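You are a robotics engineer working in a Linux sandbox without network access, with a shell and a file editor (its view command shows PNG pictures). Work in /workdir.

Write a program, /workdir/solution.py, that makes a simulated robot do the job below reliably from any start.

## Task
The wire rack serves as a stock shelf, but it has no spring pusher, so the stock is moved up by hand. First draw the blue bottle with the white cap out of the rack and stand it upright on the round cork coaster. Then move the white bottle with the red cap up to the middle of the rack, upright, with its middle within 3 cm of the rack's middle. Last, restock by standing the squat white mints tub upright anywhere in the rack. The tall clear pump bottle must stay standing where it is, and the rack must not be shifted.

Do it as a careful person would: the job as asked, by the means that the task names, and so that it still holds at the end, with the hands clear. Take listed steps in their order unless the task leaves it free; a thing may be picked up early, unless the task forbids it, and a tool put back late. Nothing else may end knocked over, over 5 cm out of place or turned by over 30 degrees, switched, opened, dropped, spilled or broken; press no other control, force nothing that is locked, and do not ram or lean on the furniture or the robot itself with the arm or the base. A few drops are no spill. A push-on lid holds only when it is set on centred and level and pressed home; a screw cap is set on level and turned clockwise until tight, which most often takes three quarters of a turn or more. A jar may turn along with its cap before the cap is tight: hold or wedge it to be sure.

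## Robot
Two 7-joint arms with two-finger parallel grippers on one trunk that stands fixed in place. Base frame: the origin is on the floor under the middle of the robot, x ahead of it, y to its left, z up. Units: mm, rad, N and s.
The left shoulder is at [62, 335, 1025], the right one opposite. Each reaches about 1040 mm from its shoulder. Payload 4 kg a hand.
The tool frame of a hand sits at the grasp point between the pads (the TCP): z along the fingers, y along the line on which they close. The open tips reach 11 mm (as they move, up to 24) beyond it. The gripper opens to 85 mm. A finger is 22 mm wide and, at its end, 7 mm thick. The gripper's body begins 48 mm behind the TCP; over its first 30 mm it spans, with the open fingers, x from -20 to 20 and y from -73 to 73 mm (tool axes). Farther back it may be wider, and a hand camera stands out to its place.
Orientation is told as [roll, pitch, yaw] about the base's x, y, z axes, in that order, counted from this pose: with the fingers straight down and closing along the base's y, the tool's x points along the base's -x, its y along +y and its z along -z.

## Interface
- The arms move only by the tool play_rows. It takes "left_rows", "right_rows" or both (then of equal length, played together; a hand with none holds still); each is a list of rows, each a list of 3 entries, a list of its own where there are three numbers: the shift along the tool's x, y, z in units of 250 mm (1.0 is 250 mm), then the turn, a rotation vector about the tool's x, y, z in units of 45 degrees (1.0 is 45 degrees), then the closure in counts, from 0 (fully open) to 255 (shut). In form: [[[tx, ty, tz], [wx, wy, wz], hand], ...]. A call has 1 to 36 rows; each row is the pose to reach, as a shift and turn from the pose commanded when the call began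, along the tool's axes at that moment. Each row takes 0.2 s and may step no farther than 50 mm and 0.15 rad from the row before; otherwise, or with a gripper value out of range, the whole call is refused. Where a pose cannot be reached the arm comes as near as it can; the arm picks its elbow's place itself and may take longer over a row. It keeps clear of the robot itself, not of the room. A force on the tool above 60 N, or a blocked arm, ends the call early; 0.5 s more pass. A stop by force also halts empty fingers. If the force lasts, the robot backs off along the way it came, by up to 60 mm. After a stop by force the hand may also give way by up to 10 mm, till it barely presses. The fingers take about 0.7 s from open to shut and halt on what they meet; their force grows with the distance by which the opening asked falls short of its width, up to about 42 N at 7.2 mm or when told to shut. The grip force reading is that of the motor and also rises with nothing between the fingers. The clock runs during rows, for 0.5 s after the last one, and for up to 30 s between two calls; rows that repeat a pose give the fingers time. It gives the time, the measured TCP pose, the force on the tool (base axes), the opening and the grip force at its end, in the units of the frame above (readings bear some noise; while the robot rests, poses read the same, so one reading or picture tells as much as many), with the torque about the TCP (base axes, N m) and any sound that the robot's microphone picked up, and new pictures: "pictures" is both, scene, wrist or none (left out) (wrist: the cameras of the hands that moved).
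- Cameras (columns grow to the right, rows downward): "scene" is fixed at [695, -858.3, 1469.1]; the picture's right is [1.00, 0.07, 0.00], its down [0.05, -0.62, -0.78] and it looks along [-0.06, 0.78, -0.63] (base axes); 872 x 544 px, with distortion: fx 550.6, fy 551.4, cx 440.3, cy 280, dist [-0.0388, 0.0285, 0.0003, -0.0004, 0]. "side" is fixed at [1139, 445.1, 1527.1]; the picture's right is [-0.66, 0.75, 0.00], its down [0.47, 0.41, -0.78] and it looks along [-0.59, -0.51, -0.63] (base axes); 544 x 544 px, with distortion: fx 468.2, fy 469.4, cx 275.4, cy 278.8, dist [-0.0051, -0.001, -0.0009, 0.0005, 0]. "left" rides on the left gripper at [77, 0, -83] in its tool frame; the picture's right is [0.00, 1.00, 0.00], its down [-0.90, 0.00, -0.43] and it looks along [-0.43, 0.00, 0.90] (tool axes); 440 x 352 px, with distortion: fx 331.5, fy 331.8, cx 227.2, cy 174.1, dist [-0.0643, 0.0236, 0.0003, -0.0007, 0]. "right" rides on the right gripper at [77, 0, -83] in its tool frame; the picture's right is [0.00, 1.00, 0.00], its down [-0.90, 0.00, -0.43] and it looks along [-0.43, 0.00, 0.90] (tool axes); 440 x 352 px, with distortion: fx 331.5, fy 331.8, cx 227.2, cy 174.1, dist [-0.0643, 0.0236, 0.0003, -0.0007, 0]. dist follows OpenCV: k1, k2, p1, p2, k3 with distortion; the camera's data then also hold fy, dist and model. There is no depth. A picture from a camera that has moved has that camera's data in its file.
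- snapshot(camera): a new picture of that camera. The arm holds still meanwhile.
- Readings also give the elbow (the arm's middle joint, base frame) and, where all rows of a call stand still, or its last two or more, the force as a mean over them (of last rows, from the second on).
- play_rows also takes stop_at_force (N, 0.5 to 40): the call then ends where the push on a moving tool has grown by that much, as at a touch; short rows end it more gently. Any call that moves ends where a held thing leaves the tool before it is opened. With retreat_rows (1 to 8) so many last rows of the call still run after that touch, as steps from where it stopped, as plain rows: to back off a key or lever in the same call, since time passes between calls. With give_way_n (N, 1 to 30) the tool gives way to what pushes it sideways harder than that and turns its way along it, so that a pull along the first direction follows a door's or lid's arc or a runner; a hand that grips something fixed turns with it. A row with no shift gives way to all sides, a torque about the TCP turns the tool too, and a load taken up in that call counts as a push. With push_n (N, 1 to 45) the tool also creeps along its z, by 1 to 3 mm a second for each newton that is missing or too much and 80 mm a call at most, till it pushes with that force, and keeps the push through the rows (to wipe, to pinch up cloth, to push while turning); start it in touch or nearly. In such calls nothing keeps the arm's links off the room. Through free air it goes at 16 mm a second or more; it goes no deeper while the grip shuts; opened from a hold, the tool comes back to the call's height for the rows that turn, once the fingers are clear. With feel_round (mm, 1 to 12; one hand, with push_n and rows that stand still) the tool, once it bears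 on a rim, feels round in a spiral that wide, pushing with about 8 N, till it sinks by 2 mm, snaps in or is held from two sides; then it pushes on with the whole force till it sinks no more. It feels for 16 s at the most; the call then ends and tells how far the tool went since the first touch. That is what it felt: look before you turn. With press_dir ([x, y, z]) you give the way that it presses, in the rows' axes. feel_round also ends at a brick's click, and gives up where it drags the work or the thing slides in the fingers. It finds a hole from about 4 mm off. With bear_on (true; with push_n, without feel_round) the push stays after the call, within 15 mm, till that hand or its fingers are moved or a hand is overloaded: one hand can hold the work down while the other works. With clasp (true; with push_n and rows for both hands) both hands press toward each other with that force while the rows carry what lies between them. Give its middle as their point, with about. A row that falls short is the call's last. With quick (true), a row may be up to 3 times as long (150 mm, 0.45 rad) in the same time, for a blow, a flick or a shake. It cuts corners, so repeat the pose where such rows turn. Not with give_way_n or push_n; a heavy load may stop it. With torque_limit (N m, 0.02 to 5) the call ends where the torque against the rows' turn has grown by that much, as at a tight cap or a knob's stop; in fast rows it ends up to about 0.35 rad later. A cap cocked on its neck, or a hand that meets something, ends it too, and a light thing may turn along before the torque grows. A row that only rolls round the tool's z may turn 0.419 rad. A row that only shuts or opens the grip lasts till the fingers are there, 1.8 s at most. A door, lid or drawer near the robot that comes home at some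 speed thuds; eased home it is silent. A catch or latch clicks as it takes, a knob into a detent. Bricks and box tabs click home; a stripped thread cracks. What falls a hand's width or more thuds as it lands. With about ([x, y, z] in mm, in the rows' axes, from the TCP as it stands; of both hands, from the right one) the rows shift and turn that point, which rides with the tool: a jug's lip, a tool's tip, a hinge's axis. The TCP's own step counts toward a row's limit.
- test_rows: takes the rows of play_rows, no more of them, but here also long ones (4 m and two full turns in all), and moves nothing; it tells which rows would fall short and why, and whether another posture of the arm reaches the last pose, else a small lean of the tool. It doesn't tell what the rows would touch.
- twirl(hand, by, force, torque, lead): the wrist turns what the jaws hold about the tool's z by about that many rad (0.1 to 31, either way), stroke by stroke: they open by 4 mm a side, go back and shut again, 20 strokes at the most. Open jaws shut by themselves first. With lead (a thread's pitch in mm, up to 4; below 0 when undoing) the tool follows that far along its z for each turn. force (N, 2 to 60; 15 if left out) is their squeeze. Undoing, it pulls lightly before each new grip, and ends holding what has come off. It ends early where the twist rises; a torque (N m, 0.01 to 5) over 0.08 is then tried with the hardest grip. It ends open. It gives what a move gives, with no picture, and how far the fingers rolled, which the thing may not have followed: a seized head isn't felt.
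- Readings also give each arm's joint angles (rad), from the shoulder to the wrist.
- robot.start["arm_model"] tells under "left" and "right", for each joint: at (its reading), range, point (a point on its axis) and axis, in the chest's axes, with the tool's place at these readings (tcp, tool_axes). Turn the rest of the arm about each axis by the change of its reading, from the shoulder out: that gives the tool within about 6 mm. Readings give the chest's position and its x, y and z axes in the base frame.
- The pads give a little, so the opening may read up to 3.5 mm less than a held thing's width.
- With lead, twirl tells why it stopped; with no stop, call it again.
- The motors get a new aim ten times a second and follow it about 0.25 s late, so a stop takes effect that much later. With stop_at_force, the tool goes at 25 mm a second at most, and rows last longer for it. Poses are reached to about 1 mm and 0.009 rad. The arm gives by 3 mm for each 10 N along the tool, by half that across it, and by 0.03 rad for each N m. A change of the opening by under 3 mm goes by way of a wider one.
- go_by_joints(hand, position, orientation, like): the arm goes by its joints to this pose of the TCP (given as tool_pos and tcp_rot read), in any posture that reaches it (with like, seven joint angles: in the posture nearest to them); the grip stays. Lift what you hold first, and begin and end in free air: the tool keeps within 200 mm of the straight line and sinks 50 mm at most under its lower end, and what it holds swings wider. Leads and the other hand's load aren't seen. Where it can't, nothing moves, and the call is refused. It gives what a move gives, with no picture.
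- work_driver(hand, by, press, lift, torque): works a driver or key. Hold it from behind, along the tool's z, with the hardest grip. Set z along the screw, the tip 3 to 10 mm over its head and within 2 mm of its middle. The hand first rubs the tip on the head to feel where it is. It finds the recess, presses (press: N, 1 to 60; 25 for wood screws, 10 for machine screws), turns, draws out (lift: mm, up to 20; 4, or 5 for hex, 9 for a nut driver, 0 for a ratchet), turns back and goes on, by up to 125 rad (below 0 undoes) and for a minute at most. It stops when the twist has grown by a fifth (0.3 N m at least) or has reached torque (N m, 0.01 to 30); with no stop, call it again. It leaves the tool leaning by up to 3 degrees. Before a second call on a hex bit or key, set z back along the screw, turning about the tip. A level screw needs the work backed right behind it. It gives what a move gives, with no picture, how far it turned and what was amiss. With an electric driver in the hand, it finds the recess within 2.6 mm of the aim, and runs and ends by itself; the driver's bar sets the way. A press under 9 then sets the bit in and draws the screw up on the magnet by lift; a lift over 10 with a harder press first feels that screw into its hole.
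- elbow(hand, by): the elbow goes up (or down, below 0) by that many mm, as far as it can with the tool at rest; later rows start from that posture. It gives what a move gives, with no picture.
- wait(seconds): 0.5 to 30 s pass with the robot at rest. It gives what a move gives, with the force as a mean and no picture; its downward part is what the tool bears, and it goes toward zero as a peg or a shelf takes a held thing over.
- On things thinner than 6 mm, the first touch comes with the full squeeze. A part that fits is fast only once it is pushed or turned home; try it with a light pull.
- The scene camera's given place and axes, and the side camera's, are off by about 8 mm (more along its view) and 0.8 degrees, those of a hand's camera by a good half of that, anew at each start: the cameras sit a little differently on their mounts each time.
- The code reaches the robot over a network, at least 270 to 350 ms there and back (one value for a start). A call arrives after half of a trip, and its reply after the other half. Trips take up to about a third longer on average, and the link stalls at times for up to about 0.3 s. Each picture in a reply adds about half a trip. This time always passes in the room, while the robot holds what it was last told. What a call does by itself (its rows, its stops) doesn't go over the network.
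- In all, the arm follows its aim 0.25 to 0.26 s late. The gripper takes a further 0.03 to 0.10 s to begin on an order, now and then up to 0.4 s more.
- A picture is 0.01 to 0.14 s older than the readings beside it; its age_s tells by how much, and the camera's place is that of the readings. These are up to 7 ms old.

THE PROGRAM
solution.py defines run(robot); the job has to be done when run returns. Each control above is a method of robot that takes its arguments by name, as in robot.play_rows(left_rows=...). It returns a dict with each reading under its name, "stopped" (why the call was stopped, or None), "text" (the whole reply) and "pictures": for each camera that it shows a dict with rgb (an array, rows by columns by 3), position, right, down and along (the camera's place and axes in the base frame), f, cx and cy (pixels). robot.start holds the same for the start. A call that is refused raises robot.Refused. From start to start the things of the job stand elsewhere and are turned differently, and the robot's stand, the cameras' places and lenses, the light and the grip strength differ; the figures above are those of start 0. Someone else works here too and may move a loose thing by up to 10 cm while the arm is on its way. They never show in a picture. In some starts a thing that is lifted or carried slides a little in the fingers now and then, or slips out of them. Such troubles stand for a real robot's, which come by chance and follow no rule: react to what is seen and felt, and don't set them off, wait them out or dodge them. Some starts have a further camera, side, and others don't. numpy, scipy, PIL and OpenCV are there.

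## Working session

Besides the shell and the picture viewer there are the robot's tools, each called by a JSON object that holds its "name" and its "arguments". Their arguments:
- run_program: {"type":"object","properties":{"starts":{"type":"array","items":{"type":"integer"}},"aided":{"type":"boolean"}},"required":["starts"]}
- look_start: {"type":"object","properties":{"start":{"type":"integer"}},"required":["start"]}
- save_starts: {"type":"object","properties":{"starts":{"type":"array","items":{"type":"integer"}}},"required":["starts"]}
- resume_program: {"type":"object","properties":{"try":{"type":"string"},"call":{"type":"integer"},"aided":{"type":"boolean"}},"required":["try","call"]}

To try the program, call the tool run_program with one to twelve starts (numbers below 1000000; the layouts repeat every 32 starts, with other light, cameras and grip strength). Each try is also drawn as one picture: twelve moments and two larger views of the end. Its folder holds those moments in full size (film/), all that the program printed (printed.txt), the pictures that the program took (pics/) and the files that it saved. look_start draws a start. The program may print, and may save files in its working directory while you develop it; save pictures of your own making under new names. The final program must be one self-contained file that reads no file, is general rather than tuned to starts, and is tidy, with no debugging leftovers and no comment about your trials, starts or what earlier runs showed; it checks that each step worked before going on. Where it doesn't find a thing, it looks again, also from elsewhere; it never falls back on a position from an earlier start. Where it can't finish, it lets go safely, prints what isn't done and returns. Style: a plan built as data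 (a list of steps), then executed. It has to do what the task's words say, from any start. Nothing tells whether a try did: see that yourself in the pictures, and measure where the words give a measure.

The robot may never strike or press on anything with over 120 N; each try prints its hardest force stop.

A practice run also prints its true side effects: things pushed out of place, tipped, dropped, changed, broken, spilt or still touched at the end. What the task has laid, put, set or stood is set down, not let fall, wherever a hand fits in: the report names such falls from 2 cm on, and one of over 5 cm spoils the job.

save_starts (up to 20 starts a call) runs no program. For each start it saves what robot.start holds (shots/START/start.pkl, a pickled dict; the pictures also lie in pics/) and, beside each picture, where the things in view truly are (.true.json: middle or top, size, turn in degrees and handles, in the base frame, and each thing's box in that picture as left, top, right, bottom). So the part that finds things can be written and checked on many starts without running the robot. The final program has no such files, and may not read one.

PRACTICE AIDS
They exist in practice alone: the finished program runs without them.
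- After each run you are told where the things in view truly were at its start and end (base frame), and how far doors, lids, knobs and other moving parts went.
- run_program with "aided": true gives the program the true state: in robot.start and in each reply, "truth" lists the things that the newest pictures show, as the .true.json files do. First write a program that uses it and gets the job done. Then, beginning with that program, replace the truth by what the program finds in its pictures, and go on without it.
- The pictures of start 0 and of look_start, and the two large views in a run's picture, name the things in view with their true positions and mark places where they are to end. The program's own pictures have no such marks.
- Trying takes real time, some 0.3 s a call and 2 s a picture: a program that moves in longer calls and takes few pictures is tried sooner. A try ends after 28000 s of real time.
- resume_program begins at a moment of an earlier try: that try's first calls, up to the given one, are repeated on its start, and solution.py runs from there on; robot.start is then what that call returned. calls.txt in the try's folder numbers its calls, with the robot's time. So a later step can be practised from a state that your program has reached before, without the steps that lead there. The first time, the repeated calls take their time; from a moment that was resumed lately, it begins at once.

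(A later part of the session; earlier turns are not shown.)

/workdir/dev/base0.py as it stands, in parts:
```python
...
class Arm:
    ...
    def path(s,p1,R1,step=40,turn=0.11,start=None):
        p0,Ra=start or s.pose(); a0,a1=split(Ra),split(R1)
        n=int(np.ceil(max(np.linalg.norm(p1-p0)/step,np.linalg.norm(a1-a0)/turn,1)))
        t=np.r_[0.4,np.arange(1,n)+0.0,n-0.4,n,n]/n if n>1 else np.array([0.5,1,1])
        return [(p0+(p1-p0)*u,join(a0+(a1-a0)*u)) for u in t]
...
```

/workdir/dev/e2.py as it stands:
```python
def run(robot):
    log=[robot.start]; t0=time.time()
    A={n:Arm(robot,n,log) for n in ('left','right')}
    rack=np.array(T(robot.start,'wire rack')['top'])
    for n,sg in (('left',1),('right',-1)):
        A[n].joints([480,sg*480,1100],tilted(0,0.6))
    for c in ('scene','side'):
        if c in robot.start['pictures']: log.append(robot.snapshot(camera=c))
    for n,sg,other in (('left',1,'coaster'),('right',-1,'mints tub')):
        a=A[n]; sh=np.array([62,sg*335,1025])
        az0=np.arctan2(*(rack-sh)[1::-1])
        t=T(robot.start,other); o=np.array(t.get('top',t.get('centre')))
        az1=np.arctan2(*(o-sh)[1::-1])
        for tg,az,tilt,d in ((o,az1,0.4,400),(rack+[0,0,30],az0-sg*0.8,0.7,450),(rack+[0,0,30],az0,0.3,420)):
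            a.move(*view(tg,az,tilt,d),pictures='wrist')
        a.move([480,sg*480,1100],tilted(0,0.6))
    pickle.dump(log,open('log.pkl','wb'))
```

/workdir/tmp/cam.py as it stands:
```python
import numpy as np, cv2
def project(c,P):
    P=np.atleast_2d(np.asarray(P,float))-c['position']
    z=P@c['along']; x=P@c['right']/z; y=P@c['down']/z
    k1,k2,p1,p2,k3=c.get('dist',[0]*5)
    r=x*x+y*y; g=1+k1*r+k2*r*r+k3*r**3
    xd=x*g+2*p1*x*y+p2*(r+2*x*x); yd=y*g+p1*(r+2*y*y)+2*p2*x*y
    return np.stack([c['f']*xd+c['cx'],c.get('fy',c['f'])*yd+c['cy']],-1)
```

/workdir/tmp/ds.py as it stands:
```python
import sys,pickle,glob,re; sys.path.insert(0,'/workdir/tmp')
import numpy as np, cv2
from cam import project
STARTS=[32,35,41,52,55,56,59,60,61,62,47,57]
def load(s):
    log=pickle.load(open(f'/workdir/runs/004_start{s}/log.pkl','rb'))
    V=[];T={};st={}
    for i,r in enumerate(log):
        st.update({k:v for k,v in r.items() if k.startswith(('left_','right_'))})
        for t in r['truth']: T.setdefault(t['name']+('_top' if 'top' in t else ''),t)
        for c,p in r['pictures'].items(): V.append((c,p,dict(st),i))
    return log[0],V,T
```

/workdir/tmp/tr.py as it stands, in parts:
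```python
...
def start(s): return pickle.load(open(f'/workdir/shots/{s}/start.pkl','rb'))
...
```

View /workdir/tmp/a.png

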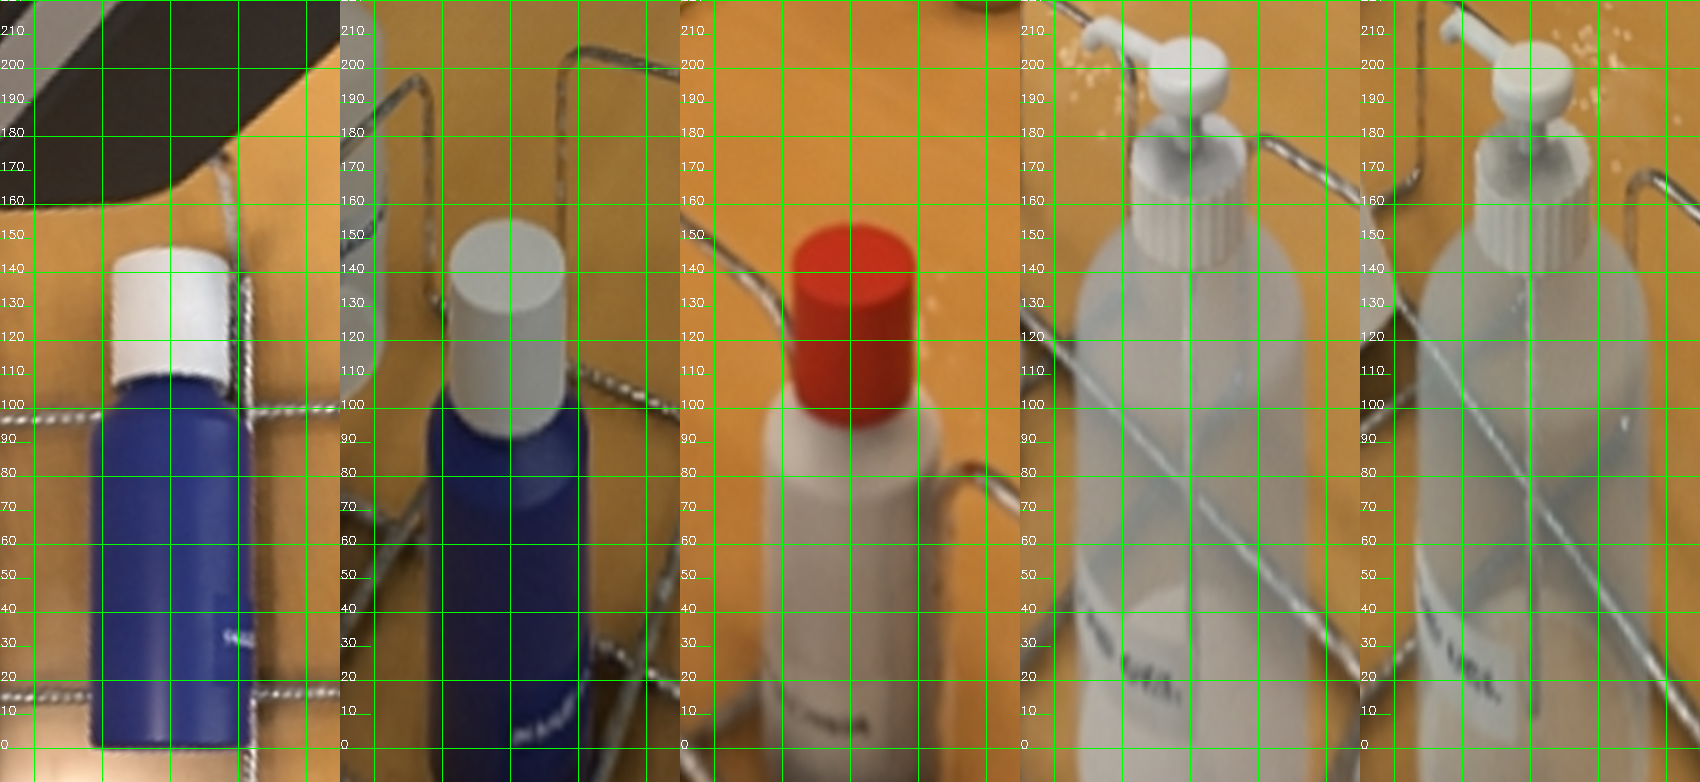

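```bash
cd /workdir; cat > dev/p1_geometry.py <<'E'
"""Moves up the stock in a wire rack: bottle out, bottle up to the middle, tub in.

The rack and the things are found by fitting their shapes to pictures from several
sides; the rack's wires also serve to calibrate the cameras. Grasps and paths are
searched against these shapes. Units: mm, rad, N; base frame unless said otherwise.
"""
import itertools
from dataclasses import dataclass
from functools import lru_cache
from typing import Callable, NamedTuple

import cv2
import numpy as np
from scipy import ndimage
from scipy.optimize import least_squares
from scipy.spatial.transform import Rotation

# ---------------------------------------------------------------- the workplace

TABLE = 768.0                                   # height of the table top
AREA = ((480, 1200), (-760, 920))               # the part of it that is searched
UP = np.array([0.0, 0.0, 1.0])

BLUE, WHITE, TUB, PUMP, COASTER = "blue bottle", "white bottle", "mints tub", "pump bottle", "coaster"

# Each thing is a stack of convex, round parts: (colour, outline as (height, radius) pairs).
# It is searched for by its first part.
SHAPES = {
    BLUE: (("blue", ((0, 24), (93, 24), (106, 13))), ("white", ((106, 17), (142, 17)))),
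    WHITE: (("red", ((106, 18.5), (142, 18.5))), ("white", ((0, 26), (93, 26), (106, 14)))),
    PUMP: (("white", ((0, 34), (124, 34), (152, 14))), ("white", ((152, 17), (174, 17))),
           ("white", ((192, 12), (200, 12)))),
    TUB: (("white", ((0, 24), (43, 25.5), (61, 25.5))),),
    COASTER: (("cork", ((0, 50), (6, 50))),),
}

# The rack in its own frame: rails along y lie on cross wires along x, and each pair of
# wires is bent up into a loop at both ends. Things stand on the two middle rails, or on
# the table in the gaps.
RAILS, CROSS_WIRES = (12, 98.5), (32, 118)
RACK_HALF = (143, 160)
RAIL_TOP, LOOP_TOP, WIRE = 10, 108, 2.5

# ---------------------------------------------------------------- the robot

SIDES = {"left": 1, "right": -1}
UPPER_ARM, FOREARM, WRIST_TO_TCP = 421, 314, 310
HAND_CAMERA = np.array([77.0, 0.0, -83.0])
CAMERA_PITCH = 0.445                            # between the tool's z and its camera's view
FULL_OPENING, SHUT = 85.0, 255


# ---------------------------------------------------------------- geometry

class Pose(NamedTuple):
    """A position and a rotation matrix, or a stack of each."""
    p: np.ndarray
    R: np.ndarray

    def to_base(self, points):
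        return points @ np.swapaxes(self.R, -1, -2) + self.p[..., None, :]

    def shifted(self, by):
        return Pose(self.p + by, self.R)

    def at(self, index):
        return Pose(self.p[index], self.R[index])


def stack(poses):
    return Pose(np.array([pose.p for pose in poses]), np.array([pose.R for pose in poses]))


def length(v):
    return np.sqrt((np.asarray(v) ** 2).sum(-1))


def unit(v):
    return v / np.maximum(length(v), 1e-9)[..., None]


def turn(vector):
    return Rotation.from_rotvec(vector).as_matrix()


def about(axis, angle):
    """Rotation about x, y or z (0, 1, 2) by an angle or an array of them."""
    return turn(np.multiply.outer(angle, np.eye(3)[axis]))


def angle_between(a, b):
    return np.arccos(np.clip((unit(a) * unit(b)).sum(-1), -1, 1))


def swing(a, b):
    """Rotation vector of the shortest turn from direction a to direction b."""
    return unit(np.cross(a, b)) * angle_between(a, b)[..., None]


def heading(v):
    return np.arctan2(v[..., 1], v[..., 0])


def wrap(angle):
    return (angle + np.pi) % (2 * np.pi) - np.pi


def line(a, b, spacing):
    return np.linspace(a, b, int(np.ceil(length(np.subtract(b, a)) / spacing)) + 1)


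def ring(radius, height, count):
    angles = np.arange(count) * 2 * np.pi / count
    return np.c_[radius * np.cos(angles), radius * np.sin(angles), np.full(count, height)]


def grid(*axes):
    return np.stack(np.meshgrid(*axes, indexing="ij"), -1)


def segment_distance(points, a, b):
    a, ab = np.asarray(a), np.subtract(b, a)
    along = np.clip((points - a) @ ab / (ab @ ab), 0, 1)
    return length(points - a - along[..., None] * ab)


def lookup(table, indices):
    """Interpolated values of an array at fractional indices (last axis)."""
    return ndimage.map_coordinates(table, np.moveaxis(indices, -1, 0), order=1, mode="nearest")


@lru_cache
def outline_field(name):
    """Signed distance to a thing's outline, by (height + 80, radius) in half millimetres."""
    heights, radii = grid(np.arange(-80, 280, 0.5), np.arange(0, 130, 0.5)).transpose(2, 0, 1)
    inside = np.zeros(heights.shape, bool)
    for _, outline in SHAPES[name]:
        inside |= radii <= np.interp(heights, *zip(*outline), left=-1, right=-1)
    return (ndimage.distance_transform_edt(~inside) - ndimage.distance_transform_edt(inside)) / 2


@dataclass
class Thing:
    """A round thing: the middle of its base, and its axis from there to the top."""
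    name: str
    foot: np.ndarray
    axis: np.ndarray
    spout: np.ndarray = None                    # the tip of the pump's spout

    @property
    def height(self):
        return max(outline[-1][0] for _, outline in SHAPES[self.name])

    @property
    def radius(self):
        return max(radius for _, outline in SHAPES[self.name] for _, radius in outline)

    @property
    def middle(self):
        return self.point(self.height / 2)

    @property
    def tilt(self):
        return angle_between(self.axis, UP)

    @property
    def pose(self):
        return Pose(self.foot, turn(swing(UP, self.axis)))

    def point(self, height):
        return self.foot + height * self.axis

    def carried(self, source, target):
        """The thing as it is once a hand that holds it has gone from one pose to another."""
        R = target.R @ source.R.T
        return Thing(self.name, target.p + R @ (self.foot - source.p), R @ self.axis)

    def gap_to(self, other):
        return max(length(self.point(h) - other.point(h)) for h in (0, self.height))

    def distance(self, points):
        offset = points - self.foot
        height = offset @ self.axis
        radius = np.sqrt(np.maximum((offset ** 2).sum(-1) - height ** 2, 0))
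        field = outline_field(self.name)
        distance = field[np.clip(2 * height + 160.5, 0, len(field) - 1).astype(int),
                         np.minimum(2 * radius + 0.5, field.shape[1] - 1).astype(int)]
        if self.spout is not None:
            distance = np.minimum(distance, segment_distance(points, self.point(self.height - 5), self.spout) - 6)
        return distance


@lru_cache
def thing_spheres(name):
    """Spheres (x, y, z, radius) that fill a thing, in its own frame."""
    centres = []
    for _, outline in SHAPES[name]:
        (low, _), (high, _) = outline[0], outline[-1]
        centres.append(line((0, 0, low + 5), (0, 0, high - 5), 7))
        centres += [ring(radius - 4, np.clip(height, low + 4, high - 4), 14) for height, radius in outline]
        centres.append(ring(outline[0][1] / 2, low + 6, 7))
    centres = np.vstack(centres)
    return np.c_[centres, -Thing(name, np.zeros(3), UP).distance(centres)]


def rack_wires():
    """The straight pieces of wire in one quarter of the rack."""
    (x, y), top, bend = RACK_HALF, LOOP_TOP, 13
    (x1, x2), (y1, y2), rail = RAILS, CROSS_WIRES, RAIL_TOP - WIRE
    lengthwise = [(x1, 0, rail), (x1, y, rail), (x1, y, top - bend), (x1 + bend, y, top),
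                  (x2 - bend, y, top), (x2, y, top - bend), (x2, y, rail), (x2, 0, rail)]
    crosswise = [(0, y1, 3.5), (x, y1, 3.5), (x, y1, top - bend), (x, y1 + bend, top),
                 (x, y2 - bend, top), (x, y2, top - bend), (x, y2, 3.5), (0, y2, 3.5)]
    return [piece for path in (lengthwise, crosswise) for piece in zip(path, path[1:])]


@lru_cache
def rack_field():
    """Distance to the wires in one quarter of the rack, every 2.5 mm."""
    points = grid(np.arange(0, 225, 2.5), np.arange(0, 240, 2.5), np.arange(0, 190, 2.5))
    return np.min([segment_distance(points, a, b) for a, b in rack_wires()], axis=0) - WIRE


@lru_cache
def rack_marks():
    """Points on the level wires, which show clearly in pictures, and the wires' directions."""
    points, directions = [], []
    for (a, b), mirror in itertools.product(rack_wires(), itertools.product((1, -1), (1, -1), (1,))):
        if a[2] == b[2]:
            points.append(line(a, b, 9)[1:-1] * mirror)
            directions.append(np.tile(unit(np.subtract(b, a) * mirror), (len(points[-1]), 1)))
    return np.vstack(points), np.vstack(directions)


def rack_pose(x, y, yaw):
    return Pose(np.array([x, y, TABLE]), about(2, yaw))


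def rack_distance(rack, points):
    return lookup(rack_field(), np.abs((points - rack.p) @ rack.R) / 2.5)


@lru_cache
def finger_spheres(opening):
    """Spheres (x, y, z, radius) that fill both fingers and their links, in the tool frame."""
    y = opening / 2 + 7.8
    z = -74 + np.sqrt(57.2 ** 2 - (y - 12.7) ** 2)
    knuckle, crank = (y + 17.3, z - 6.5), (59, z - 56)
    bars = (((y - 4.1, z + 27), (y - 4.1, z + 38), 11, 3.7),    # from, to, half width, radius
            ((y - 2.3, z + 5), (y - 2.3, z + 24), 11, 5.5),
            ((y + 1, z), knuckle, 14, 6.5), (knuckle, crank, 14, 7),
            (crank, (32, -81), 7, 7), ((y, z - 2), (14, -72), 19.5, 6))
    return np.array([(x, side * y, z, radius)
                     for a, b, half, radius in bars for y, z in line(a, b, 1.6 * radius) for side in (1, -1)
                     for x in line(radius - half, half - radius, 2.3 * radius)])


@lru_cache
def hand_spheres(opening):
    """The same for the whole hand, with its camera and the wrist."""
    blocks = (((-20, -26, -90), (20, 26, -48), 11),             # low corner, high corner, radius
              ((-55, -16, -122), (-30, 16, -79), 9),
              ((60, -15, -116), (98, 15, -79), 11),
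              ((30, -47, -160), (80, 47, -127), 15))
    spheres = [finger_spheres(opening), np.c_[ring(26, -101, 12), np.full(12, 12)]]
    for low, high, radius in blocks:
        centres = grid(*(line(a + radius, b - radius, 1.6 * radius) for a, b in zip(low, high))).reshape(-1, 3)
        spheres.append(np.c_[centres, np.full(len(centres), radius)])
    spheres.append([(0, 0, z, np.interp(z, (-310, -230), (54, 39))) for z in line(-125, -WRIST_TO_TCP, 20)])
    return np.vstack(spheres)


def shoulder(hand):
    return np.array([62.0, 335.0 * SIDES[hand], 1025.0])


def wrist(pose):
    return pose.p - WRIST_TO_TCP * pose.R[..., 2]
E
cat > dev/p2_vision.py <<'E'


# ---------------------------------------------------------------- pictures

def ramp(values, zero, one):
    return np.clip((values - zero) / (one - zero), 0, 1)


class View:
    """One picture: its camera, its colour classes, and what the robot hides in it."""

    def __init__(self, camera, picture, errors, robot_spheres):
        self.camera, self.picture, self.errors = camera, picture, errors
        self.rgb = cv2.GaussianBlur(picture["rgb"].astype(np.float32), (0, 0), 0.7)
        self.classify()
        self.robot_depth = np.full(self.rgb.shape[:2], np.inf, np.float32)
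        pixels, depths = self.project(robot_spheres[:, :3])
        for i in np.argsort(-depths):
            if depths[i] > robot_spheres[i, 3] + 10 and np.abs(pixels[i]).max() < 2000:
                size = (1.15 * robot_spheres[i, 3] + 2) * picture["f"] / depths[i]
                cv2.circle(self.robot_depth, np.round(pixels[i]).astype(int), int(size), float(depths[i]), -1)

    def classify(self):
        """Colours are judged against the wood of the table, which takes out the light's cast."""
        red, green, blue = np.log(self.rgb + 12).transpose(2, 0, 1)
        cool, yellow = blue - red, green - red
        wood = (cool < -0.6) & (yellow > -0.65) & (green > 4.1)
        if wood.sum() > 500:
            cool, yellow, light = (c - np.median(c[wood]) for c in (cool, yellow, green))
        else:
            cool, yellow, light = cool + 1.1, yellow + 0.35, green - 4.9
        not_red = ramp(yellow, -0.45, -0.25)
        self.colours = {
            "blue": ramp(cool, 1.3, 1.55) * ramp(yellow, 0.85, 0.65),
            "red": ramp(yellow, -0.3, -0.55),
            "white": ramp(cool, 0.3, 0.6) * ramp(cool, 1.6, 1.35) * ramp(light, -0.6, -0.3) * not_red,
            "cork": ramp(cv2.medianBlur(cool, 5), 0.08, 0.2) * ramp(cv2.medianBlur(cool, 5), 0.6, 0.45),
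            "wood": ramp(cool, 0.55, 0.4) * not_red,
        }
        brush = cv2.getStructuringElement(cv2.MORPH_ELLIPSE, (11, 11))
        thin = cv2.morphologyEx(np.minimum(cool, 1.2), cv2.MORPH_TOPHAT, brush)
        self.wires = cv2.GaussianBlur(np.minimum(thin, 0.9), (0, 0), 0.8)

    def pose(self, error=None):
        """The camera's place and axes, corrected by its mounting error (mm, mrad)."""
        error = self.errors[self.camera] if error is None else error
        R = np.column_stack([self.picture[key] for key in ("right", "down", "along")])
        return Pose(self.picture["position"] + R @ error[:3], R @ turn(error[3:] / 1000))

    def project(self, points, error=None):
        """Pixels (column, row) and depths of points."""
        camera, picture = self.pose(error), self.picture
        x, y, depth = np.moveaxis((points - camera.p) @ camera.R, -1, 0)
        x, y = x / np.maximum(depth, 1), y / np.maximum(depth, 1)
        k1, k2, p1, p2, k3 = picture.get("dist", np.zeros(5))
        r2 = np.minimum(x * x + y * y, 1.5)
        radial = 1 + r2 * (k1 + r2 * (k2 + r2 * k3))
        x, y = (x * radial + 2 * p1 * x * y + p2 * (r2 + 2 * x * x),
                y * radial + 2 * p2 * x * y + p1 * (r2 + 2 * y * y))
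        return np.stack([picture["f"] * x + picture["cx"],
                         picture.get("fy", picture["f"]) * y + picture["cy"]], -1), depth

    def sees(self, points, things=()):
        """Pixels of points, and which of them are in the picture and not hidden."""
        pixels, depths = self.project(points)
        seen = (depths > 20) & (pixels > 2).all(-1) & (pixels < np.array(self.rgb.shape[1::-1]) - 3).all(-1)
        seen[seen] = self.robot_depth[tuple(pixels[seen].astype(int).T[::-1])] > depths[seen]
        if things and seen.any():
            rays = points[seen, None] + np.arange(6, 260, 11)[:, None] * unit(self.pose().p - points[seen])[:, None]
            seen[seen] = np.min([thing.distance(rays).min(-1) for thing in things], axis=0) > -2.5
        return pixels, seen


def sample(image, pixels):
    """An image's values at fractional pixels."""
    flat = pixels.reshape(-1, 2).astype(np.float32)
    padded = np.resize(flat, (len(flat) // 1024 + 1, 1024, 2))
    values = cv2.remap(image, padded, None, cv2.INTER_LINEAR)
    return values.reshape(-1, *image.shape[2:])[:len(flat)].reshape(pixels.shape[:-1] + image.shape[2:])


def mean_over_views(views, points, images, things=()):
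    """For each image of a view, its mean at the points over the views that see them.

    Points that few views see are marked down."""
    total, count = 0, 0
    for view in views:
        pixels, seen = view.sees(points, things)
        total = total + np.array([sample(image, pixels) * seen for image in images(view)])
        count = count + seen
    return total / np.maximum(count + 0.3, 2.3)


def peaks(score, count, spacing):
    """Indices of the highest local maxima."""
    found = np.argwhere((score == ndimage.maximum_filter(score, spacing)) & (score > 0.4 * score.max()))
    return found[np.argsort(-score[tuple(found.T)])[:count]]


# ---------------------------------------------------------------- finding the rack

def search_rack(views):
    """Rough (x, y, yaw) of the rack: where its floor best matches the thin lines on the table."""
    cell, half = 4, 56
    points = grid(np.arange(*AREA[0], cell), np.arange(*AREA[1], cell), [TABLE + 5])[:, :, 0]
    lines = mean_over_views(views, points, lambda view: [view.wires])[0]
    lines = cv2.GaussianBlur(ndimage.maximum_filter(lines, 2), (0, 0), 1.2).astype(np.float32)
    floor = rack_marks()[0][rack_marks()[0][:, 2] < RAIL_TOP]
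    matches = []
    for yaw in np.radians(np.arange(-90, 90, 3)):
        pattern = np.zeros((2 * half + 1, 2 * half + 1), np.float32)
        np.add.at(pattern, tuple(np.round((floor @ about(2, yaw).T)[:, :2] / cell + half).astype(int).T), 1)
        match = cv2.filter2D(lines, -1, pattern - cv2.GaussianBlur(pattern, (0, 0), 6), borderType=cv2.BORDER_CONSTANT)
        matches.append((match.max(), *points.reshape(-1, 3)[match.argmax(), :2], yaw))
    return np.array(max(matches)[1:])


def match_wires(view, rack, roughly):
    """The rack's marks that show in a view, with the pixels and normals of the wires found there."""
    marks, directions = rack_marks()
    pixels, seen = view.sees(rack.to_base(marks))
    marks, directions, pixels = marks[seen], directions[seen], pixels[seen]
    normals = unit(view.project(rack.to_base(marks + directions))[0] - pixels)[:, ::-1] * (1, -1)
    if roughly and len(marks):
        reach = 32 * view.picture["f"] / length(rack.p - view.pose().p)
        shifts = grid(*[np.arange(-reach, reach)] * 2).reshape(-1, 2)
        pixels = pixels + shifts[sample(view.wires, pixels + shifts[:, None]).sum(-1).argmax()]
    steps = np.arange(-3.5, 3.6, 0.25)
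    profiles = sample(view.wires, pixels[:, None] + steps[:, None] * normals[:, None])
    best = steps[profiles.argmax(1)]
    good = (profiles.max(1) > 0.15) & (np.abs(best) < steps[-1])
    return marks[good], (pixels + best[:, None] * normals)[good], normals[good], len(marks)


def fit_rack(views, start, calibrate=False, roughly=True):
    """Fits the rack's (x, y, yaw), and on request the cameras' errors. Also gives the share of wire found."""
    errors = views[0].errors
    cameras = sorted({view.camera for view in views}) if calibrate else []
    spread = np.ravel([(3, 3, 4, 5, 5, 5) if camera in SIDES else (5, 5, 8, 9, 9, 9) for camera in cameras])
    x = np.r_[start[:2], 100 * start[2], np.ravel([errors[camera] for camera in cameras])]

    def unpack(x):
        return rack_pose(x[0], x[1], x[2] / 100), dict(zip(cameras, x[3:].reshape(-1, 6)))

    def misfit(x):
        rack, trial = unpack(x)
        offsets = [((view.project(rack.to_base(marks), trial.get(view.camera))[0] - pixels) * normals).sum(-1)
                   for view, (marks, pixels, normals, _) in zip(views, matches)]
        return np.concatenate(offsets + [x[3:] / spread, (x[:2] - start[:2]) / 100])

    for scale in (4, 1.5, 0.8, 0.6)[0 if roughly else 1:]:
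        matches = [match_wires(view, unpack(x)[0], roughly and scale == 4) for view in views]
        fit = least_squares(misfit, x, loss="soft_l1" if scale > 1 else "cauchy", f_scale=scale, max_nfev=12)
        x = fit.x
        errors.update(unpack(x)[1])
    found = (np.abs(fit.fun[:-len(x) + 1]) < 1).sum() / max(sum(match[3] for match in matches), 100)
    return x[:3] / (1, 1, 100), found


# ---------------------------------------------------------------- finding the things

class Edges(NamedTuple):
    """Points of a thing's silhouette (in its frame) and what a view shows there."""
    points: np.ndarray
    pixels: np.ndarray                          # the nearest edge of the right colour
    normals: np.ndarray                         # outward, in mm for each pixel
    strength: np.ndarray
    filled: np.ndarray                          # how well the colour just inside agrees


def silhouette(view, pose, outline):
    """Evenly spread points round a part as a view sees it, and their outward normals."""
    rims = np.vstack([ring(radius, height, 32) for height, radius in outline])
    pixels, depths = view.project(pose.to_base(rims))
    if depths.min() < 20:
        return np.zeros((0, 3)), np.zeros((0, 2))
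    corners = cv2.convexHull(pixels.astype(np.float32), returnPoints=False)[:, 0]
    corners = np.r_[corners, corners[0]]
    sides = np.diff(pixels[corners], axis=0)
    ends = np.r_[0, np.cumsum(length(sides))]
    spots = np.arange(0, ends[-1], max(6 * view.picture["f"] / depths.mean(), 3))
    points = np.column_stack([np.interp(spots, ends, values) for values in rims[corners].T])
    return points, unit(sides[np.searchsorted(ends, spots, "right") - 1])[:, ::-1] * (1, -1)


def match_edges(view, thing, others, reach):
    """Looks for the edges of a thing within reach (mm) of where they should be."""
    pose, parts = thing.pose, []
    mm = max(length(thing.middle - view.pose().p), 60) / view.picture["f"]
    steps = np.arange(-reach / mm - 3.5, reach / mm + 3.6, 0.5)
    for colour, outline in SHAPES[thing.name]:
        points, normals = silhouette(view, pose, outline)
        pixels, seen = view.sees(pose.to_base(points), [thing, *others])
        points, normals, pixels = points[seen], normals[seen], pixels[seen]
        across = pixels[:, None] + steps[:, None] * normals[:, None]
        rgb, belongs = sample(view.rgb, across), sample(view.colours[colour], across)
        change = length(rgb[:, 5:-3] - rgb[:, 3:-5]) / (rgb[:, 4:-4].mean(-1) + 60)
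        score = change * belongs[:, :-8] * (1 - 0.7 * belongs[:, 8:])
        best = (score * np.exp(-0.5 * (steps[4:-4] / steps[-1]) ** 2)).argmax(1)
        near = np.clip(best[:, None] + np.arange(-3, 4), 0, score.shape[1] - 1)
        weights = np.take_along_axis(change, near, 1) ** 2 + 1e-9
        offsets = (steps[4:-4][near] * weights).sum(1) / weights.sum(1)
        filled = np.mean([sample(view.colours[colour], pixels - (1.5 + depth / mm) * normals) for depth in (1, 7)], 0)
        parts.append((points, pixels + offsets[:, None] * normals, normals * mm,
                      ramp(score.max(1), 0.015, 0.08), filled))
    return Edges(*map(np.concatenate, zip(*parts)))


def fit_thing(views, start, others, reaches=(14, 9, 6, 4, 3), upright=False):
    """Moves a thing onto its edges in the views. Gives it, and the share of its outline that agrees.

    The share is None where too little of it is in sight. An upright thing keeps its height and axis."""
    across = start.pose.R[:, :2]

    def place(x):
        if upright:
            return Thing(start.name, start.foot + (x[0], x[1], 0), UP)
        axis = unit(start.axis + across @ x[3:] / 50)
        return Thing(start.name, start.middle + x[:3] - axis * start.height / 2, axis)

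    def offsets(x):
        pose = place(x).pose
        return np.concatenate([((view.project(pose.to_base(edges.points))[0] - edges.pixels) * edges.normals).sum(-1)
                               for view, edges in zip(views, matches)])

    x = np.zeros(2 if upright else 5)
    for reach in reaches:
        matches = [match_edges(view, place(x), others, reach) for view in views]
        strength = np.concatenate([edges.strength for edges in matches])
        if len(strength) < 25:
            return start, None
        fineness = np.concatenate([1 / np.maximum(length(edges.normals), 1) for edges in matches])
        now = offsets(x)
        slopes = np.column_stack([offsets(x + step) - now for step in np.eye(len(x))])
        step = np.zeros(len(x))
        for _ in range(6):
            weights = strength * fineness / (1 + ((now + slopes @ step) / (reach / 3)) ** 2)
            normal = slopes.T @ (weights[:, None] * slopes) + 0.3 * np.eye(len(x))
            step = np.linalg.solve(normal, -slopes.T @ (weights * now))
        x = x + step
    on_edge = strength * ramp(np.abs(offsets(x) * fineness), 2, 1)
    return place(x), on_edge.mean() * np.concatenate([edges.filled for edges in matches]).mean()


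def directions(count):
    """Axes spread evenly from straight up to a little below level."""
    z = np.linspace(1, -0.3, count)
    angles = 2.39996 * np.arange(count)
    return np.c_[np.sqrt(1 - z * z) * np.cos(angles), np.sqrt(1 - z * z) * np.sin(angles), z]


class Volume:
    """For each small cube over the table, how much of each colour the views see there."""
    CELL = 8

    def __init__(self, views):
        self.points = grid(*(np.arange(*span, self.CELL) for span in (*AREA, (TABLE + 4, TABLE + 205))))
        names = ("blue", "red", "white")
        self.colours = dict(zip(names, mean_over_views(views, self.points, lambda v: [v.colours[n] for n in names])))

    def take_out(self, thing):
        taken = thing.distance(self.points) < 6
        for values in self.colours.values():
            values[taken] = 0

    def guesses(self, name):
        """Poses in which a thing would cover its colours well."""
        colour, outline = SHAPES[name][0]
        (low, radius), (high, _) = outline[0], outline[-1]
        blobs = ndimage.gaussian_filter(self.colours[colour] ** 2, 0.6 * radius / self.CELL, mode="constant")
        axes = directions(300)
        frames = turn(swing(UP, axes))
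        for centre in self.points[tuple(peaks(blobs, 7 if colour == "white" else 3, 7).T)]:
            slides = np.linspace(-0.3, 0.3, 5) * (high - low) + (low + high) / 2
            poses = Pose(centre - slides[:, None, None] * axes, frames)
            score = 0
            for part_colour, part in SHAPES[name]:
                heights = np.linspace(part[0][0] + 4, part[-1][0] - 4, 7)
                points = poses.to_base(np.vstack([ring(0.6 * np.interp(h, *zip(*part)), h, 5) for h in heights]))
                values = lookup(self.colours[part_colour], (points - self.points[0, 0, 0]) / self.CELL)
                score = score + (values * (points[..., 2] > TABLE)).mean(-1) * np.sqrt(part[-1][0] - part[0][0])
            for _ in range(3):
                slide, best = np.unravel_index(score.argmax(), score.shape)
                yield Thing(name, poses.p[slide, best], axes[best])
                score[:, axes @ axes[best] > 0.8] = 0
            yield Thing(name, np.r_[centre[:2], TABLE], UP)


def coaster_guesses(views, things):
    """Places where a disc of cork stands out from the wood round it."""
    cell = 5
    points = grid(np.arange(*AREA[0], cell), np.arange(*AREA[1], cell), [TABLE + 5])[:, :, 0]
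    cork = mean_over_views(views, points, lambda view: [view.colours["cork"]], things)[0].astype(np.float32)
    radii = length(grid(*[np.arange(-15, 16) * cell] * 2))
    disc, round_it = radii < 46, (radii > 56) & (radii < 75)
    match = cv2.filter2D(cork, -1, disc / disc.sum() - 0.7 * round_it / round_it.sum(), borderType=cv2.BORDER_CONSTANT)
    return [Thing(COASTER, np.r_[spot[:2], TABLE], UP) for spot in points[tuple(peaks(match, 4, 11).T)]]


def best_fit(views, guesses, others):
    """The guess that fits the views best and lies on the table without running into other things."""
    def rate(guess, reaches):
        thing, share = fit_thing(views, guess, others, reaches, upright=guess.name == COASTER)
        spheres = thing_spheres(thing.name)
        centres = thing.pose.to_base(spheres[:, :3])
        gaps = np.min([centres[:, 2] - TABLE] + [other.distance(centres) for other in others], axis=0) - spheres[:, 3]
        afloat = (centres[:, 2] - spheres[:, 3]).min() - TABLE
        return thing, (share or 0) * ramp(gaps.min(), -16, -6) * ramp(afloat, 70, 25)

    rough = sorted((rate(guess, (16, 8)) for guess in guesses), key=lambda fit: -fit[1])
    return max((rate(thing, (12, 8, 5, 3)) for thing, _ in rough[:4]), key=lambda fit: fit[1], default=(None, 0))


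def find_spout(views, pump):
    """The tip of the pump's spout: the way in which something white stands out from its head."""
    head = pump.point(pump.height - 5)
    ways = ring(1, 0, 36) @ pump.pose.R.T
    points = head + np.arange(16, 37, 4)[:, None] * ways[:, None]
    white = mean_over_views(views, points, lambda view: [view.colours["white"]])[0]
    return head + 35 * ways[white.mean(-1).argmax()]


def search_things(views):
    """All things that the views show, each with the share of its outline that agrees."""
    volume, things, shares = Volume(views), {}, {}
    for name in SHAPES:
        others = list(things.values())
        guesses = coaster_guesses(views, others) if name == COASTER else volume.guesses(name)
        thing, shares[name] = best_fit(views, guesses, others)
        if shares[name] > 0.15:
            things[name] = thing
            volume.take_out(thing)
    for name, thing in things.items():
        others = [other for other in things.values() if other is not thing]
        things[name], shares[name] = fit_thing(views, thing, others, (5, 3), upright=name == COASTER)
    if PUMP in things:
        things[PUMP].spout = find_spout(views, things[PUMP])
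    return things, shares
E
cat > tmp/pt.py <<'E'
from ds import *
import time
exec(open('/workdir/dev/p1_geometry.py').read()+open('/workdir/dev/p2_vision.py').read())
np.set_printoptions(linewidth=200,suppress=True,precision=1)
def rspheres(st):
    S=[]
    for h in SIDES:
        pose=Pose(np.array(st[h+'_tool_pos']),Rotation.from_euler('xyz',st[h+'_tcp_rot']).as_matrix()@np.diag([-1,1,-1]))
        hs=hand_spheres(round(min(st[h+'_opening'],85))); S.append(np.c_[pose.to_base(hs[:,:3]),hs[:,3]])
        c=np.vstack([line(shoulder(h),st[h+'_elbow'],30),line(st[h+'_elbow'],wrist(pose),30)]); S.append(np.c_[c,np.full(len(c),50)])
    return np.vstack(S)
NAMES={BLUE:'hand lotion bottle',WHITE:'lens cleaner bottle',PUMP:'hand gel bottle',TUB:'mints tub',COASTER:'coaster_top'}
MID={BLUE:57.5,WHITE:57.5,PUMP:80,TUB:26,COASTER:6}
def setup(s,cams=('scene','side','left','right')):
    S,V,T=load(s); errors={c:np.zeros(6) for c in ('scene','side','left','right')}
    v0=[View(c,p,errors,rspheres(st)) for c,p,st,i in V if i==0 and c in cams]; vs=[View(c,p,errors,rspheres(st)) for c,p,st,i in V if i>0 and c in cams]
    return v0,vs,T
def draw(vs,things,rack,fn,idx=None):
    ims=[]
    for v in (vs if idx is None else [vs[i] for i in idx]):
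        im=v.picture['rgb'].copy(); im[np.isfinite(v.robot_depth)]//=2
        for t in things.values():
            for col,o in SHAPES[t.name]:
                P,n=silhouette(v,t.pose,o); u,seen=v.sees(t.pose.to_base(P),list(things.values()))
                for q,k in zip(u,seen): cv2.circle(im,np.round(q).astype(int),0,(0,255,0) if k else (255,0,255),-1)
            if t.spout is not None: cv2.circle(im,np.round(v.project(t.spout)[0]).astype(int),2,(0,0,255),-1)
        if v.camera not in SIDES:
            u=v.project(rack.p)[0].astype(int); im=im[max(u[1]-200,0):,max(u[0]-220,0):][:352,:440]; im=cv2.copyMakeBorder(im,0,352-im.shape[0],0,440-im.shape[1],0)
        ims.append(im)
    while len(ims)%4: ims.append(ims[0]*0)
    cv2.imwrite(fn,np.vstack([np.hstack(ims[i:i+4]) for i in range(0,len(ims),4)])[...,::-1])
if __name__=='__main__':
  cams=('scene','side','left','right') if 'noside' not in sys.argv else ('scene','left','right')
  for s in [int(a) for a in sys.argv[1:] if a.isdigit()] or STARTS:
    v0,vs,T=setup(s,cams); tr=np.array(T['wire rack_top']['top'][:2]); t0=time.time()
    r0=search_rack(v0); r1=search_rack(vs); r,f=fit_rack(vs,r1,True); t1=time.time()
    things,sh=search_things(vs)
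    print(s,'rack',r0[:2]-tr,r1[:2]-tr,r[:2]-tr,np.degrees(r[2]).round(1),round(f,2),'t',round(t1-t0,1),round(time.time()-t1,1),end=' | ')
    for n in SHAPES:
        t=T[NAMES[n]]
        print(n[:4],(things[n].point(MID[n])-t.get('centre',t.get('top')),round(np.degrees(things[n].tilt)-t.get('tilt',0))) if n in things else 'NONE',round(float(sh[n] or 0),2),end='; ')
    print(); pickle.dump((r,{n:(t.foot,t.axis,t.spout) for n,t in things.items()}),open(f'/workdir/tmp/w{s}.pkl','wb'))
    draw(vs,things,rack_pose(*r),f'/workdir/tmp/p{s}.png')
E
cd tmp; python3 pt.py | sed 's/array//g'
```

```text
32 rack [-3.  0.] [1. 4.] [-1.   0.4] -1.3 0.75 t 3.5 15.6 | blue (([ 0.6, -1.1,  0. ]), 1) 0.25; whit (([-0.9, -0.3, -0.9]), 0) 0.62; pump (([-0.8, -0.5,  2.1]), 0) 0.62; mint (([-0.8, -0. , -0.1]), 1) 0.85; coas (([-2., -1.,  0.]), 0) 0.52; 
35 rack [4. 1.] [ 4. -3.] [-1.   0.2] -1.3 0.65 t 3.5 16.5 | blue (([-1.1,  1. , -2.6]), -2) 0.46; whit (([-0.8,  0.3, -0.5]), 0) 0.77; pump (([0. , 0.9, 1.4]), 0) 0.65; mint (([-0.5, -0.1,  0.1]), 1) 0.87; coas (([-2.1,  1.1,  0. ]), 0) 0.54; 
41 rack [ 0. -3.] [12.  1.] [-0. -1.] -1.3 0.63 t 3.9 19.4 | blue (([ 0.4, -0.3, -2.5]), -3) 0.39; whit (([ 0.5, -1.3, -0.7]), 1) 0.71; pump (([ 0.9, -0.7,  2.3]), 0) 0.64; mint (([ 0.1, -1.2,  0.6]), 1) 0.8; coas (([0.8, 0.4, 0. ]), 0) 0.47; 
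52 rack [10.  1.] [2. 1.] [-0.5  0.8] -1.3 0.72 t 3.2 15.9 | blue (([-0.7,  1.3, -2. ]), -2) 0.53; whit (([ 0.2,  0.8, -0.5]), 0) 0.89; pump (([0.2, 0.3, 2. ]), 0) 0.72; mint (([ 0.1,  0.4, -0.2]), 1) 0.84; coas (([-0.5,  1.4,  0. ]), 0) 0.44; 
55 rack [5. 5.] [1. 5.] [-0.1 -0.1] -1.3 0.7 t 4.8 18.8 | blue (([ 0.1,  0.3, -4. ]), -3) 0.31; whit (([0.4, 0.5, 0.4]), 0) 0.7; pump (([0.5, 0.5, 1.6]), 0) 0.6; mint (([-0.1, -0.5, -0.6]), 1) 0.74; coas (([-2.2, -0. ,  0. ]), 0) 0.43; 
56 rack [ 0. -7.] [4. 1.] [-1.2 -0.2] -1.1 0.65 t 3.7 19.5 | blue (([1. , 0.3, 0.3]), 2) 0.23; whit (([-0.1, -0.3,  0.8]), 0) 0.71; pump (([-1.2, -0.6, -0.3]), 0) 0.68; mint (([-0.5, -0.2,  0.3]), 1) 0.77; coas (([-1.7,  0.9,  0. ]), 0) 0.41; 
59 rack [11. -5.] [3. 3.] [0.  0.2] -1.3 0.68 t 3.6 19.8 | blue (([ 1.1, -0.3, -2.8]), -3) 0.42; whit (([0.8, 0. , 0.9]), 0) 0.75; pump (([-1.2, -3. ,  6.6]), 76) 0.29; mint (([ 0.9, -1. ,  0. ]), 1) 0.83; coas (([-1.2, -0.1,  0. ]), 0) 0.45; 
60 rack [-2. -2.] [ 2. -2.] [-0.1 -0.7] -1.3 0.7 t 4.2 19.8 | blue (([ 0.2, -1. , -2.2]), -2) 0.42; whit (([ 1. , -0.1, -0. ]), 2) 0.81; pump (([ 0.8, -0.2,  2.4]), 0) 0.72; mint (([-0.3, -1.2,  0.4]), 1) 0.94; coas (([0.6, 0.9, 0. ]), 0) 0.49; 
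61 rack [-2.  5.] [6. 1.] [-0.7 -1. ] -1.4 0.6 t 3.9 18.8 | blue (([ 1. ,  2.5, -0.2]), 3) 0.2; whit (([ 0.3, -0.7, -0.9]), 0) 0.81; pump (([-0.2, -1. , -0.3]), 0) 0.76; mint (([-0.6, -0.6,  0.2]), 1) 0.81; coas (([ 1.6, -0.3,  0. ]), 0) 0.37; 
62 rack [6. 0.] [6. 0.] [-0.3 -0.3] -1.3 0.83 t 3.3 19.7 | blue (([-0.3, -0.1, -1.9]), 0) 0.3; whit (([-0.1, -0.4,  1.1]), 0) 0.69; pump (([ 0.2, -0.6,  2.1]), 0) 0.76; mint (([-0.3, -0.5, -0.3]), 1) 0.79; coas (([-0.4, -0.2,  0. ]), 0) 0.44; 
47 rack [9. 3.] [ 5. -1.] [-1.4 -0.7] -1.5 0.85 t 3.2 15.9 | blue (([ 1.5, -0.9, -0.2]), 2) 0.24; whit (([-0.2, -1.2,  0.5]), 0) 0.6; pump (([ 0.1, -1.6,  1.4]), 0) 0.74; mint (([-1.3, -1.1, -0. ]), 1) 0.73; coas (([ 0.4, -1.4,  0. ]), 0) 0.43; 
57 rack [10. -1.] [2. 3.] [-1.   0.8] -1.3 0.6 t 2.7 17.6 | blue (([ 0.9,  0.2, -0.3]), 2) 0.26; whit (([-0.5,  0.6, -0.2]), 1) 0.64; pump (([-1.9,  1. , -0.1]), 0) 0.63; mint (([-0.7,  1.4,  0.9]), 1) 0.82; coas (([-1.1,  0.8,  0. ]), 0) 0.38; 
```

```bash
cd /workdir/tmp; cat > x.py <<'E'
from pt import *
np.set_printoptions(precision=2)
acc={}
for s in STARTS:
    v0,vs,T=setup(s); r,tt=pickle.load(open(f'w{s}.pkl','rb')); fit_rack(vs,r,True)
    things={n:Thing(n,*a) for n,a in tt.items()}
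    for v in vs:
        red,green,blue=np.log(v.rgb+12).transpose(2,0,1); cool,yel=blue-red,green-red
        wood=(cool<-0.6)&(yel>-0.65)&(green>4.1); F=np.dstack([c-np.median(c[wood]) for c in (cool,yel,green)]+[cool,blue-green])
        acc.setdefault('woodref',[]).append([[np.median(c[wood]) for c in (cool,yel,green)]+[0,0]])
        for n,t in things.items():
            if n==PUMP and s==59: continue
            for k,(col,o) in enumerate(SHAPES[n][:2]):
                P,nn=silhouette(v,t.pose,o); u,seen=v.sees(t.pose.to_base(P),list(things.values()))
                if seen.any(): acc.setdefault((n,col,k),[]).append(sample(F,(u-3.5*nn)[seen].astype(np.float32)) if 0 else F[tuple(np.clip((u-3.5*nn)[seen],0,np.array(F.shape[1::-1])-1).round().astype(int).T[::-1])])
        u,seen=v.sees(np.array([[400.,y,0] for y in range(-600,600,50)]))
        if seen.any(): acc.setdefault('floor',[]).append(F[tuple(u[seen].astype(int).T[::-1])])
for k,a in acc.items():
    a=np.vstack(a); print(k,len(a)); print('   ',*[np.percentile(a[:,j],[3,15,50,85,97]) for j in range(5)])
import cProfile,pstats
cProfile.run('search_things(vs)','prof'); pstats.Stats('prof').sort_stats('cumtime').print_stats(14)
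E
python3 x.py | cut -c1-200 | grep -v '^$'
```

```text
woodref 96
    [-1.03 -0.99 -0.92 -0.86 -0.77] [-0.37 -0.34 -0.3  -0.27 -0.24] [4.75 4.83 4.95 5.07 5.17] [0. 0. 0. 0. 0.] [0. 0. 0. 0. 0.]
('blue bottle', 'blue', 0) 3092
    [0.6  0.9  1.39 1.58 1.69] [0.04 0.14 0.29 0.38 0.44] [-1.38 -1.16 -0.95 -0.65 -0.01] [-0.33 -0.02  0.47  0.69  0.81] [-0.11  0.13  0.49  0.62  0.69]
('blue bottle', 'white', 1) 1536
    [0.59 0.7  0.85 0.9  1.16] [0.16 0.21 0.28 0.3  0.33] [-0.74 -0.08  0.25  0.38  0.43] [-0.37 -0.21 -0.08  0.01  0.25] [-0.2  -0.11 -0.05 -0.    0.26]
('white bottle', 'red', 0) 1809
    [-0.8  -0.68 -0.54 -0.34  0.03] [-0.84 -0.8  -0.74 -0.61 -0.36] [-1.16 -1.05 -0.85 -0.74 -0.52] [-1.76 -1.62 -1.45 -1.24 -0.87] [-0.66 -0.53 -0.4  -0.29 -0.16]
('white bottle', 'white', 1) 2983
    [0.18 0.58 0.76 0.84 0.89] [-0.18  0.15  0.24  0.28  0.3 ] [-0.65 -0.29  0.08  0.26  0.36] [-0.76 -0.36 -0.17 -0.05  0.02] [-0.3  -0.18 -0.09 -0.03  0.  ]
('pump bottle', 'white', 0) 3907
    [0.59 0.67 0.74 0.84 0.9 ] [0.16 0.2  0.24 0.29 0.32] [-0.14 -0.03  0.08  0.18  0.27] [-0.4  -0.29 -0.16 -0.06  0.01] [-0.22 -0.16 -0.1  -0.05 -0.02]
('pump bottle', 'white', 1) 1166
    [0.6  0.7  0.8  0.85 0.87] [0.17 0.21 0.26 0.29 0.3 ] [-0.14  0.01  0.18  0.32  0.41] [-0.34 -0.23 -0.13 -0.04  0.01] [-0.19 -0.13 -0.08 -0.04 -0.01]
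('mints tub', 'white', 0) 2015
    [0.51 0.59 0.8  0.83 0.85] [0.13 0.16 0.26 0.28 0.29] [-0.29 -0.16  0.19  0.39  0.42] [-0.44 -0.33 -0.14 -0.06  0.02] [-0.25 -0.18 -0.08 -0.04 -0.  ]
('coaster', 'cork', 0) 2388
    [0.15 0.21 0.25 0.3  0.34] [0.   0.03 0.04 0.06 0.07] [-0.23 -0.13 -0.04  0.03  0.07] [-0.81 -0.75 -0.67 -0.59 -0.52] [-0.49 -0.45 -0.41 -0.36 -0.32]
floor 687
    [-0.04 -0.01  0.73  0.79  0.81] [-0.01 -0.    0.24  0.27  0.28] [-0.8  -0.67 -0.03  0.1   0.33] [-1.   -0.92 -0.24 -0.11 -0.07] [-0.68 -0.62 -0.15 -0.08 -0.06]
Mon Dec 21 18:02:59 2026    prof
         3089832 function calls (3068921 primitive calls) in 22.790 seconds
   Ordered by: cumulative time
   List reduced from 233 to 14 due to restriction <14>
   ncalls  tottime  percall  cumtime  percall filename:lineno(function)
        1    0.000    0.000   22.825   22.825 {built-in method builtins.exec}
        1    0.001    0.001   22.825   22.825 <string>:1(<module>)
        1    0.001    0.001   22.823   22.823 <string>:601(search_things)
       87    0.212    0.002   18.202    0.209 <string>:487(fit_thing)
        5    0.000    0.000   17.993    3.599 <string>:578(best_fit)
       82    0.008    0.000   17.372    0.212 <string>:580(rate)
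     1664    1.067    0.001   13.459    0.008 <string>:464(match_edges)
26524/9613    0.074    0.000   12.287    0.001 {built-in method builtins.sorted}
       70    0.001    0.000   12.261    0.175 <string>:588(<genexpr>)
     3288    1.132    0.000    7.151    0.002 <string>:341(sees)
    17040    2.832    0.000    5.903    0.000 <string>:328(project)
12528/8528    0.032    0.000    5.765    0.001 {built-in method builtins.max}
       22    0.000    0.000    5.732    0.261 <string>:589(<genexpr>)
     3264    0.548    0.000    4.428    0.001 <string>:449(silhouette)
```

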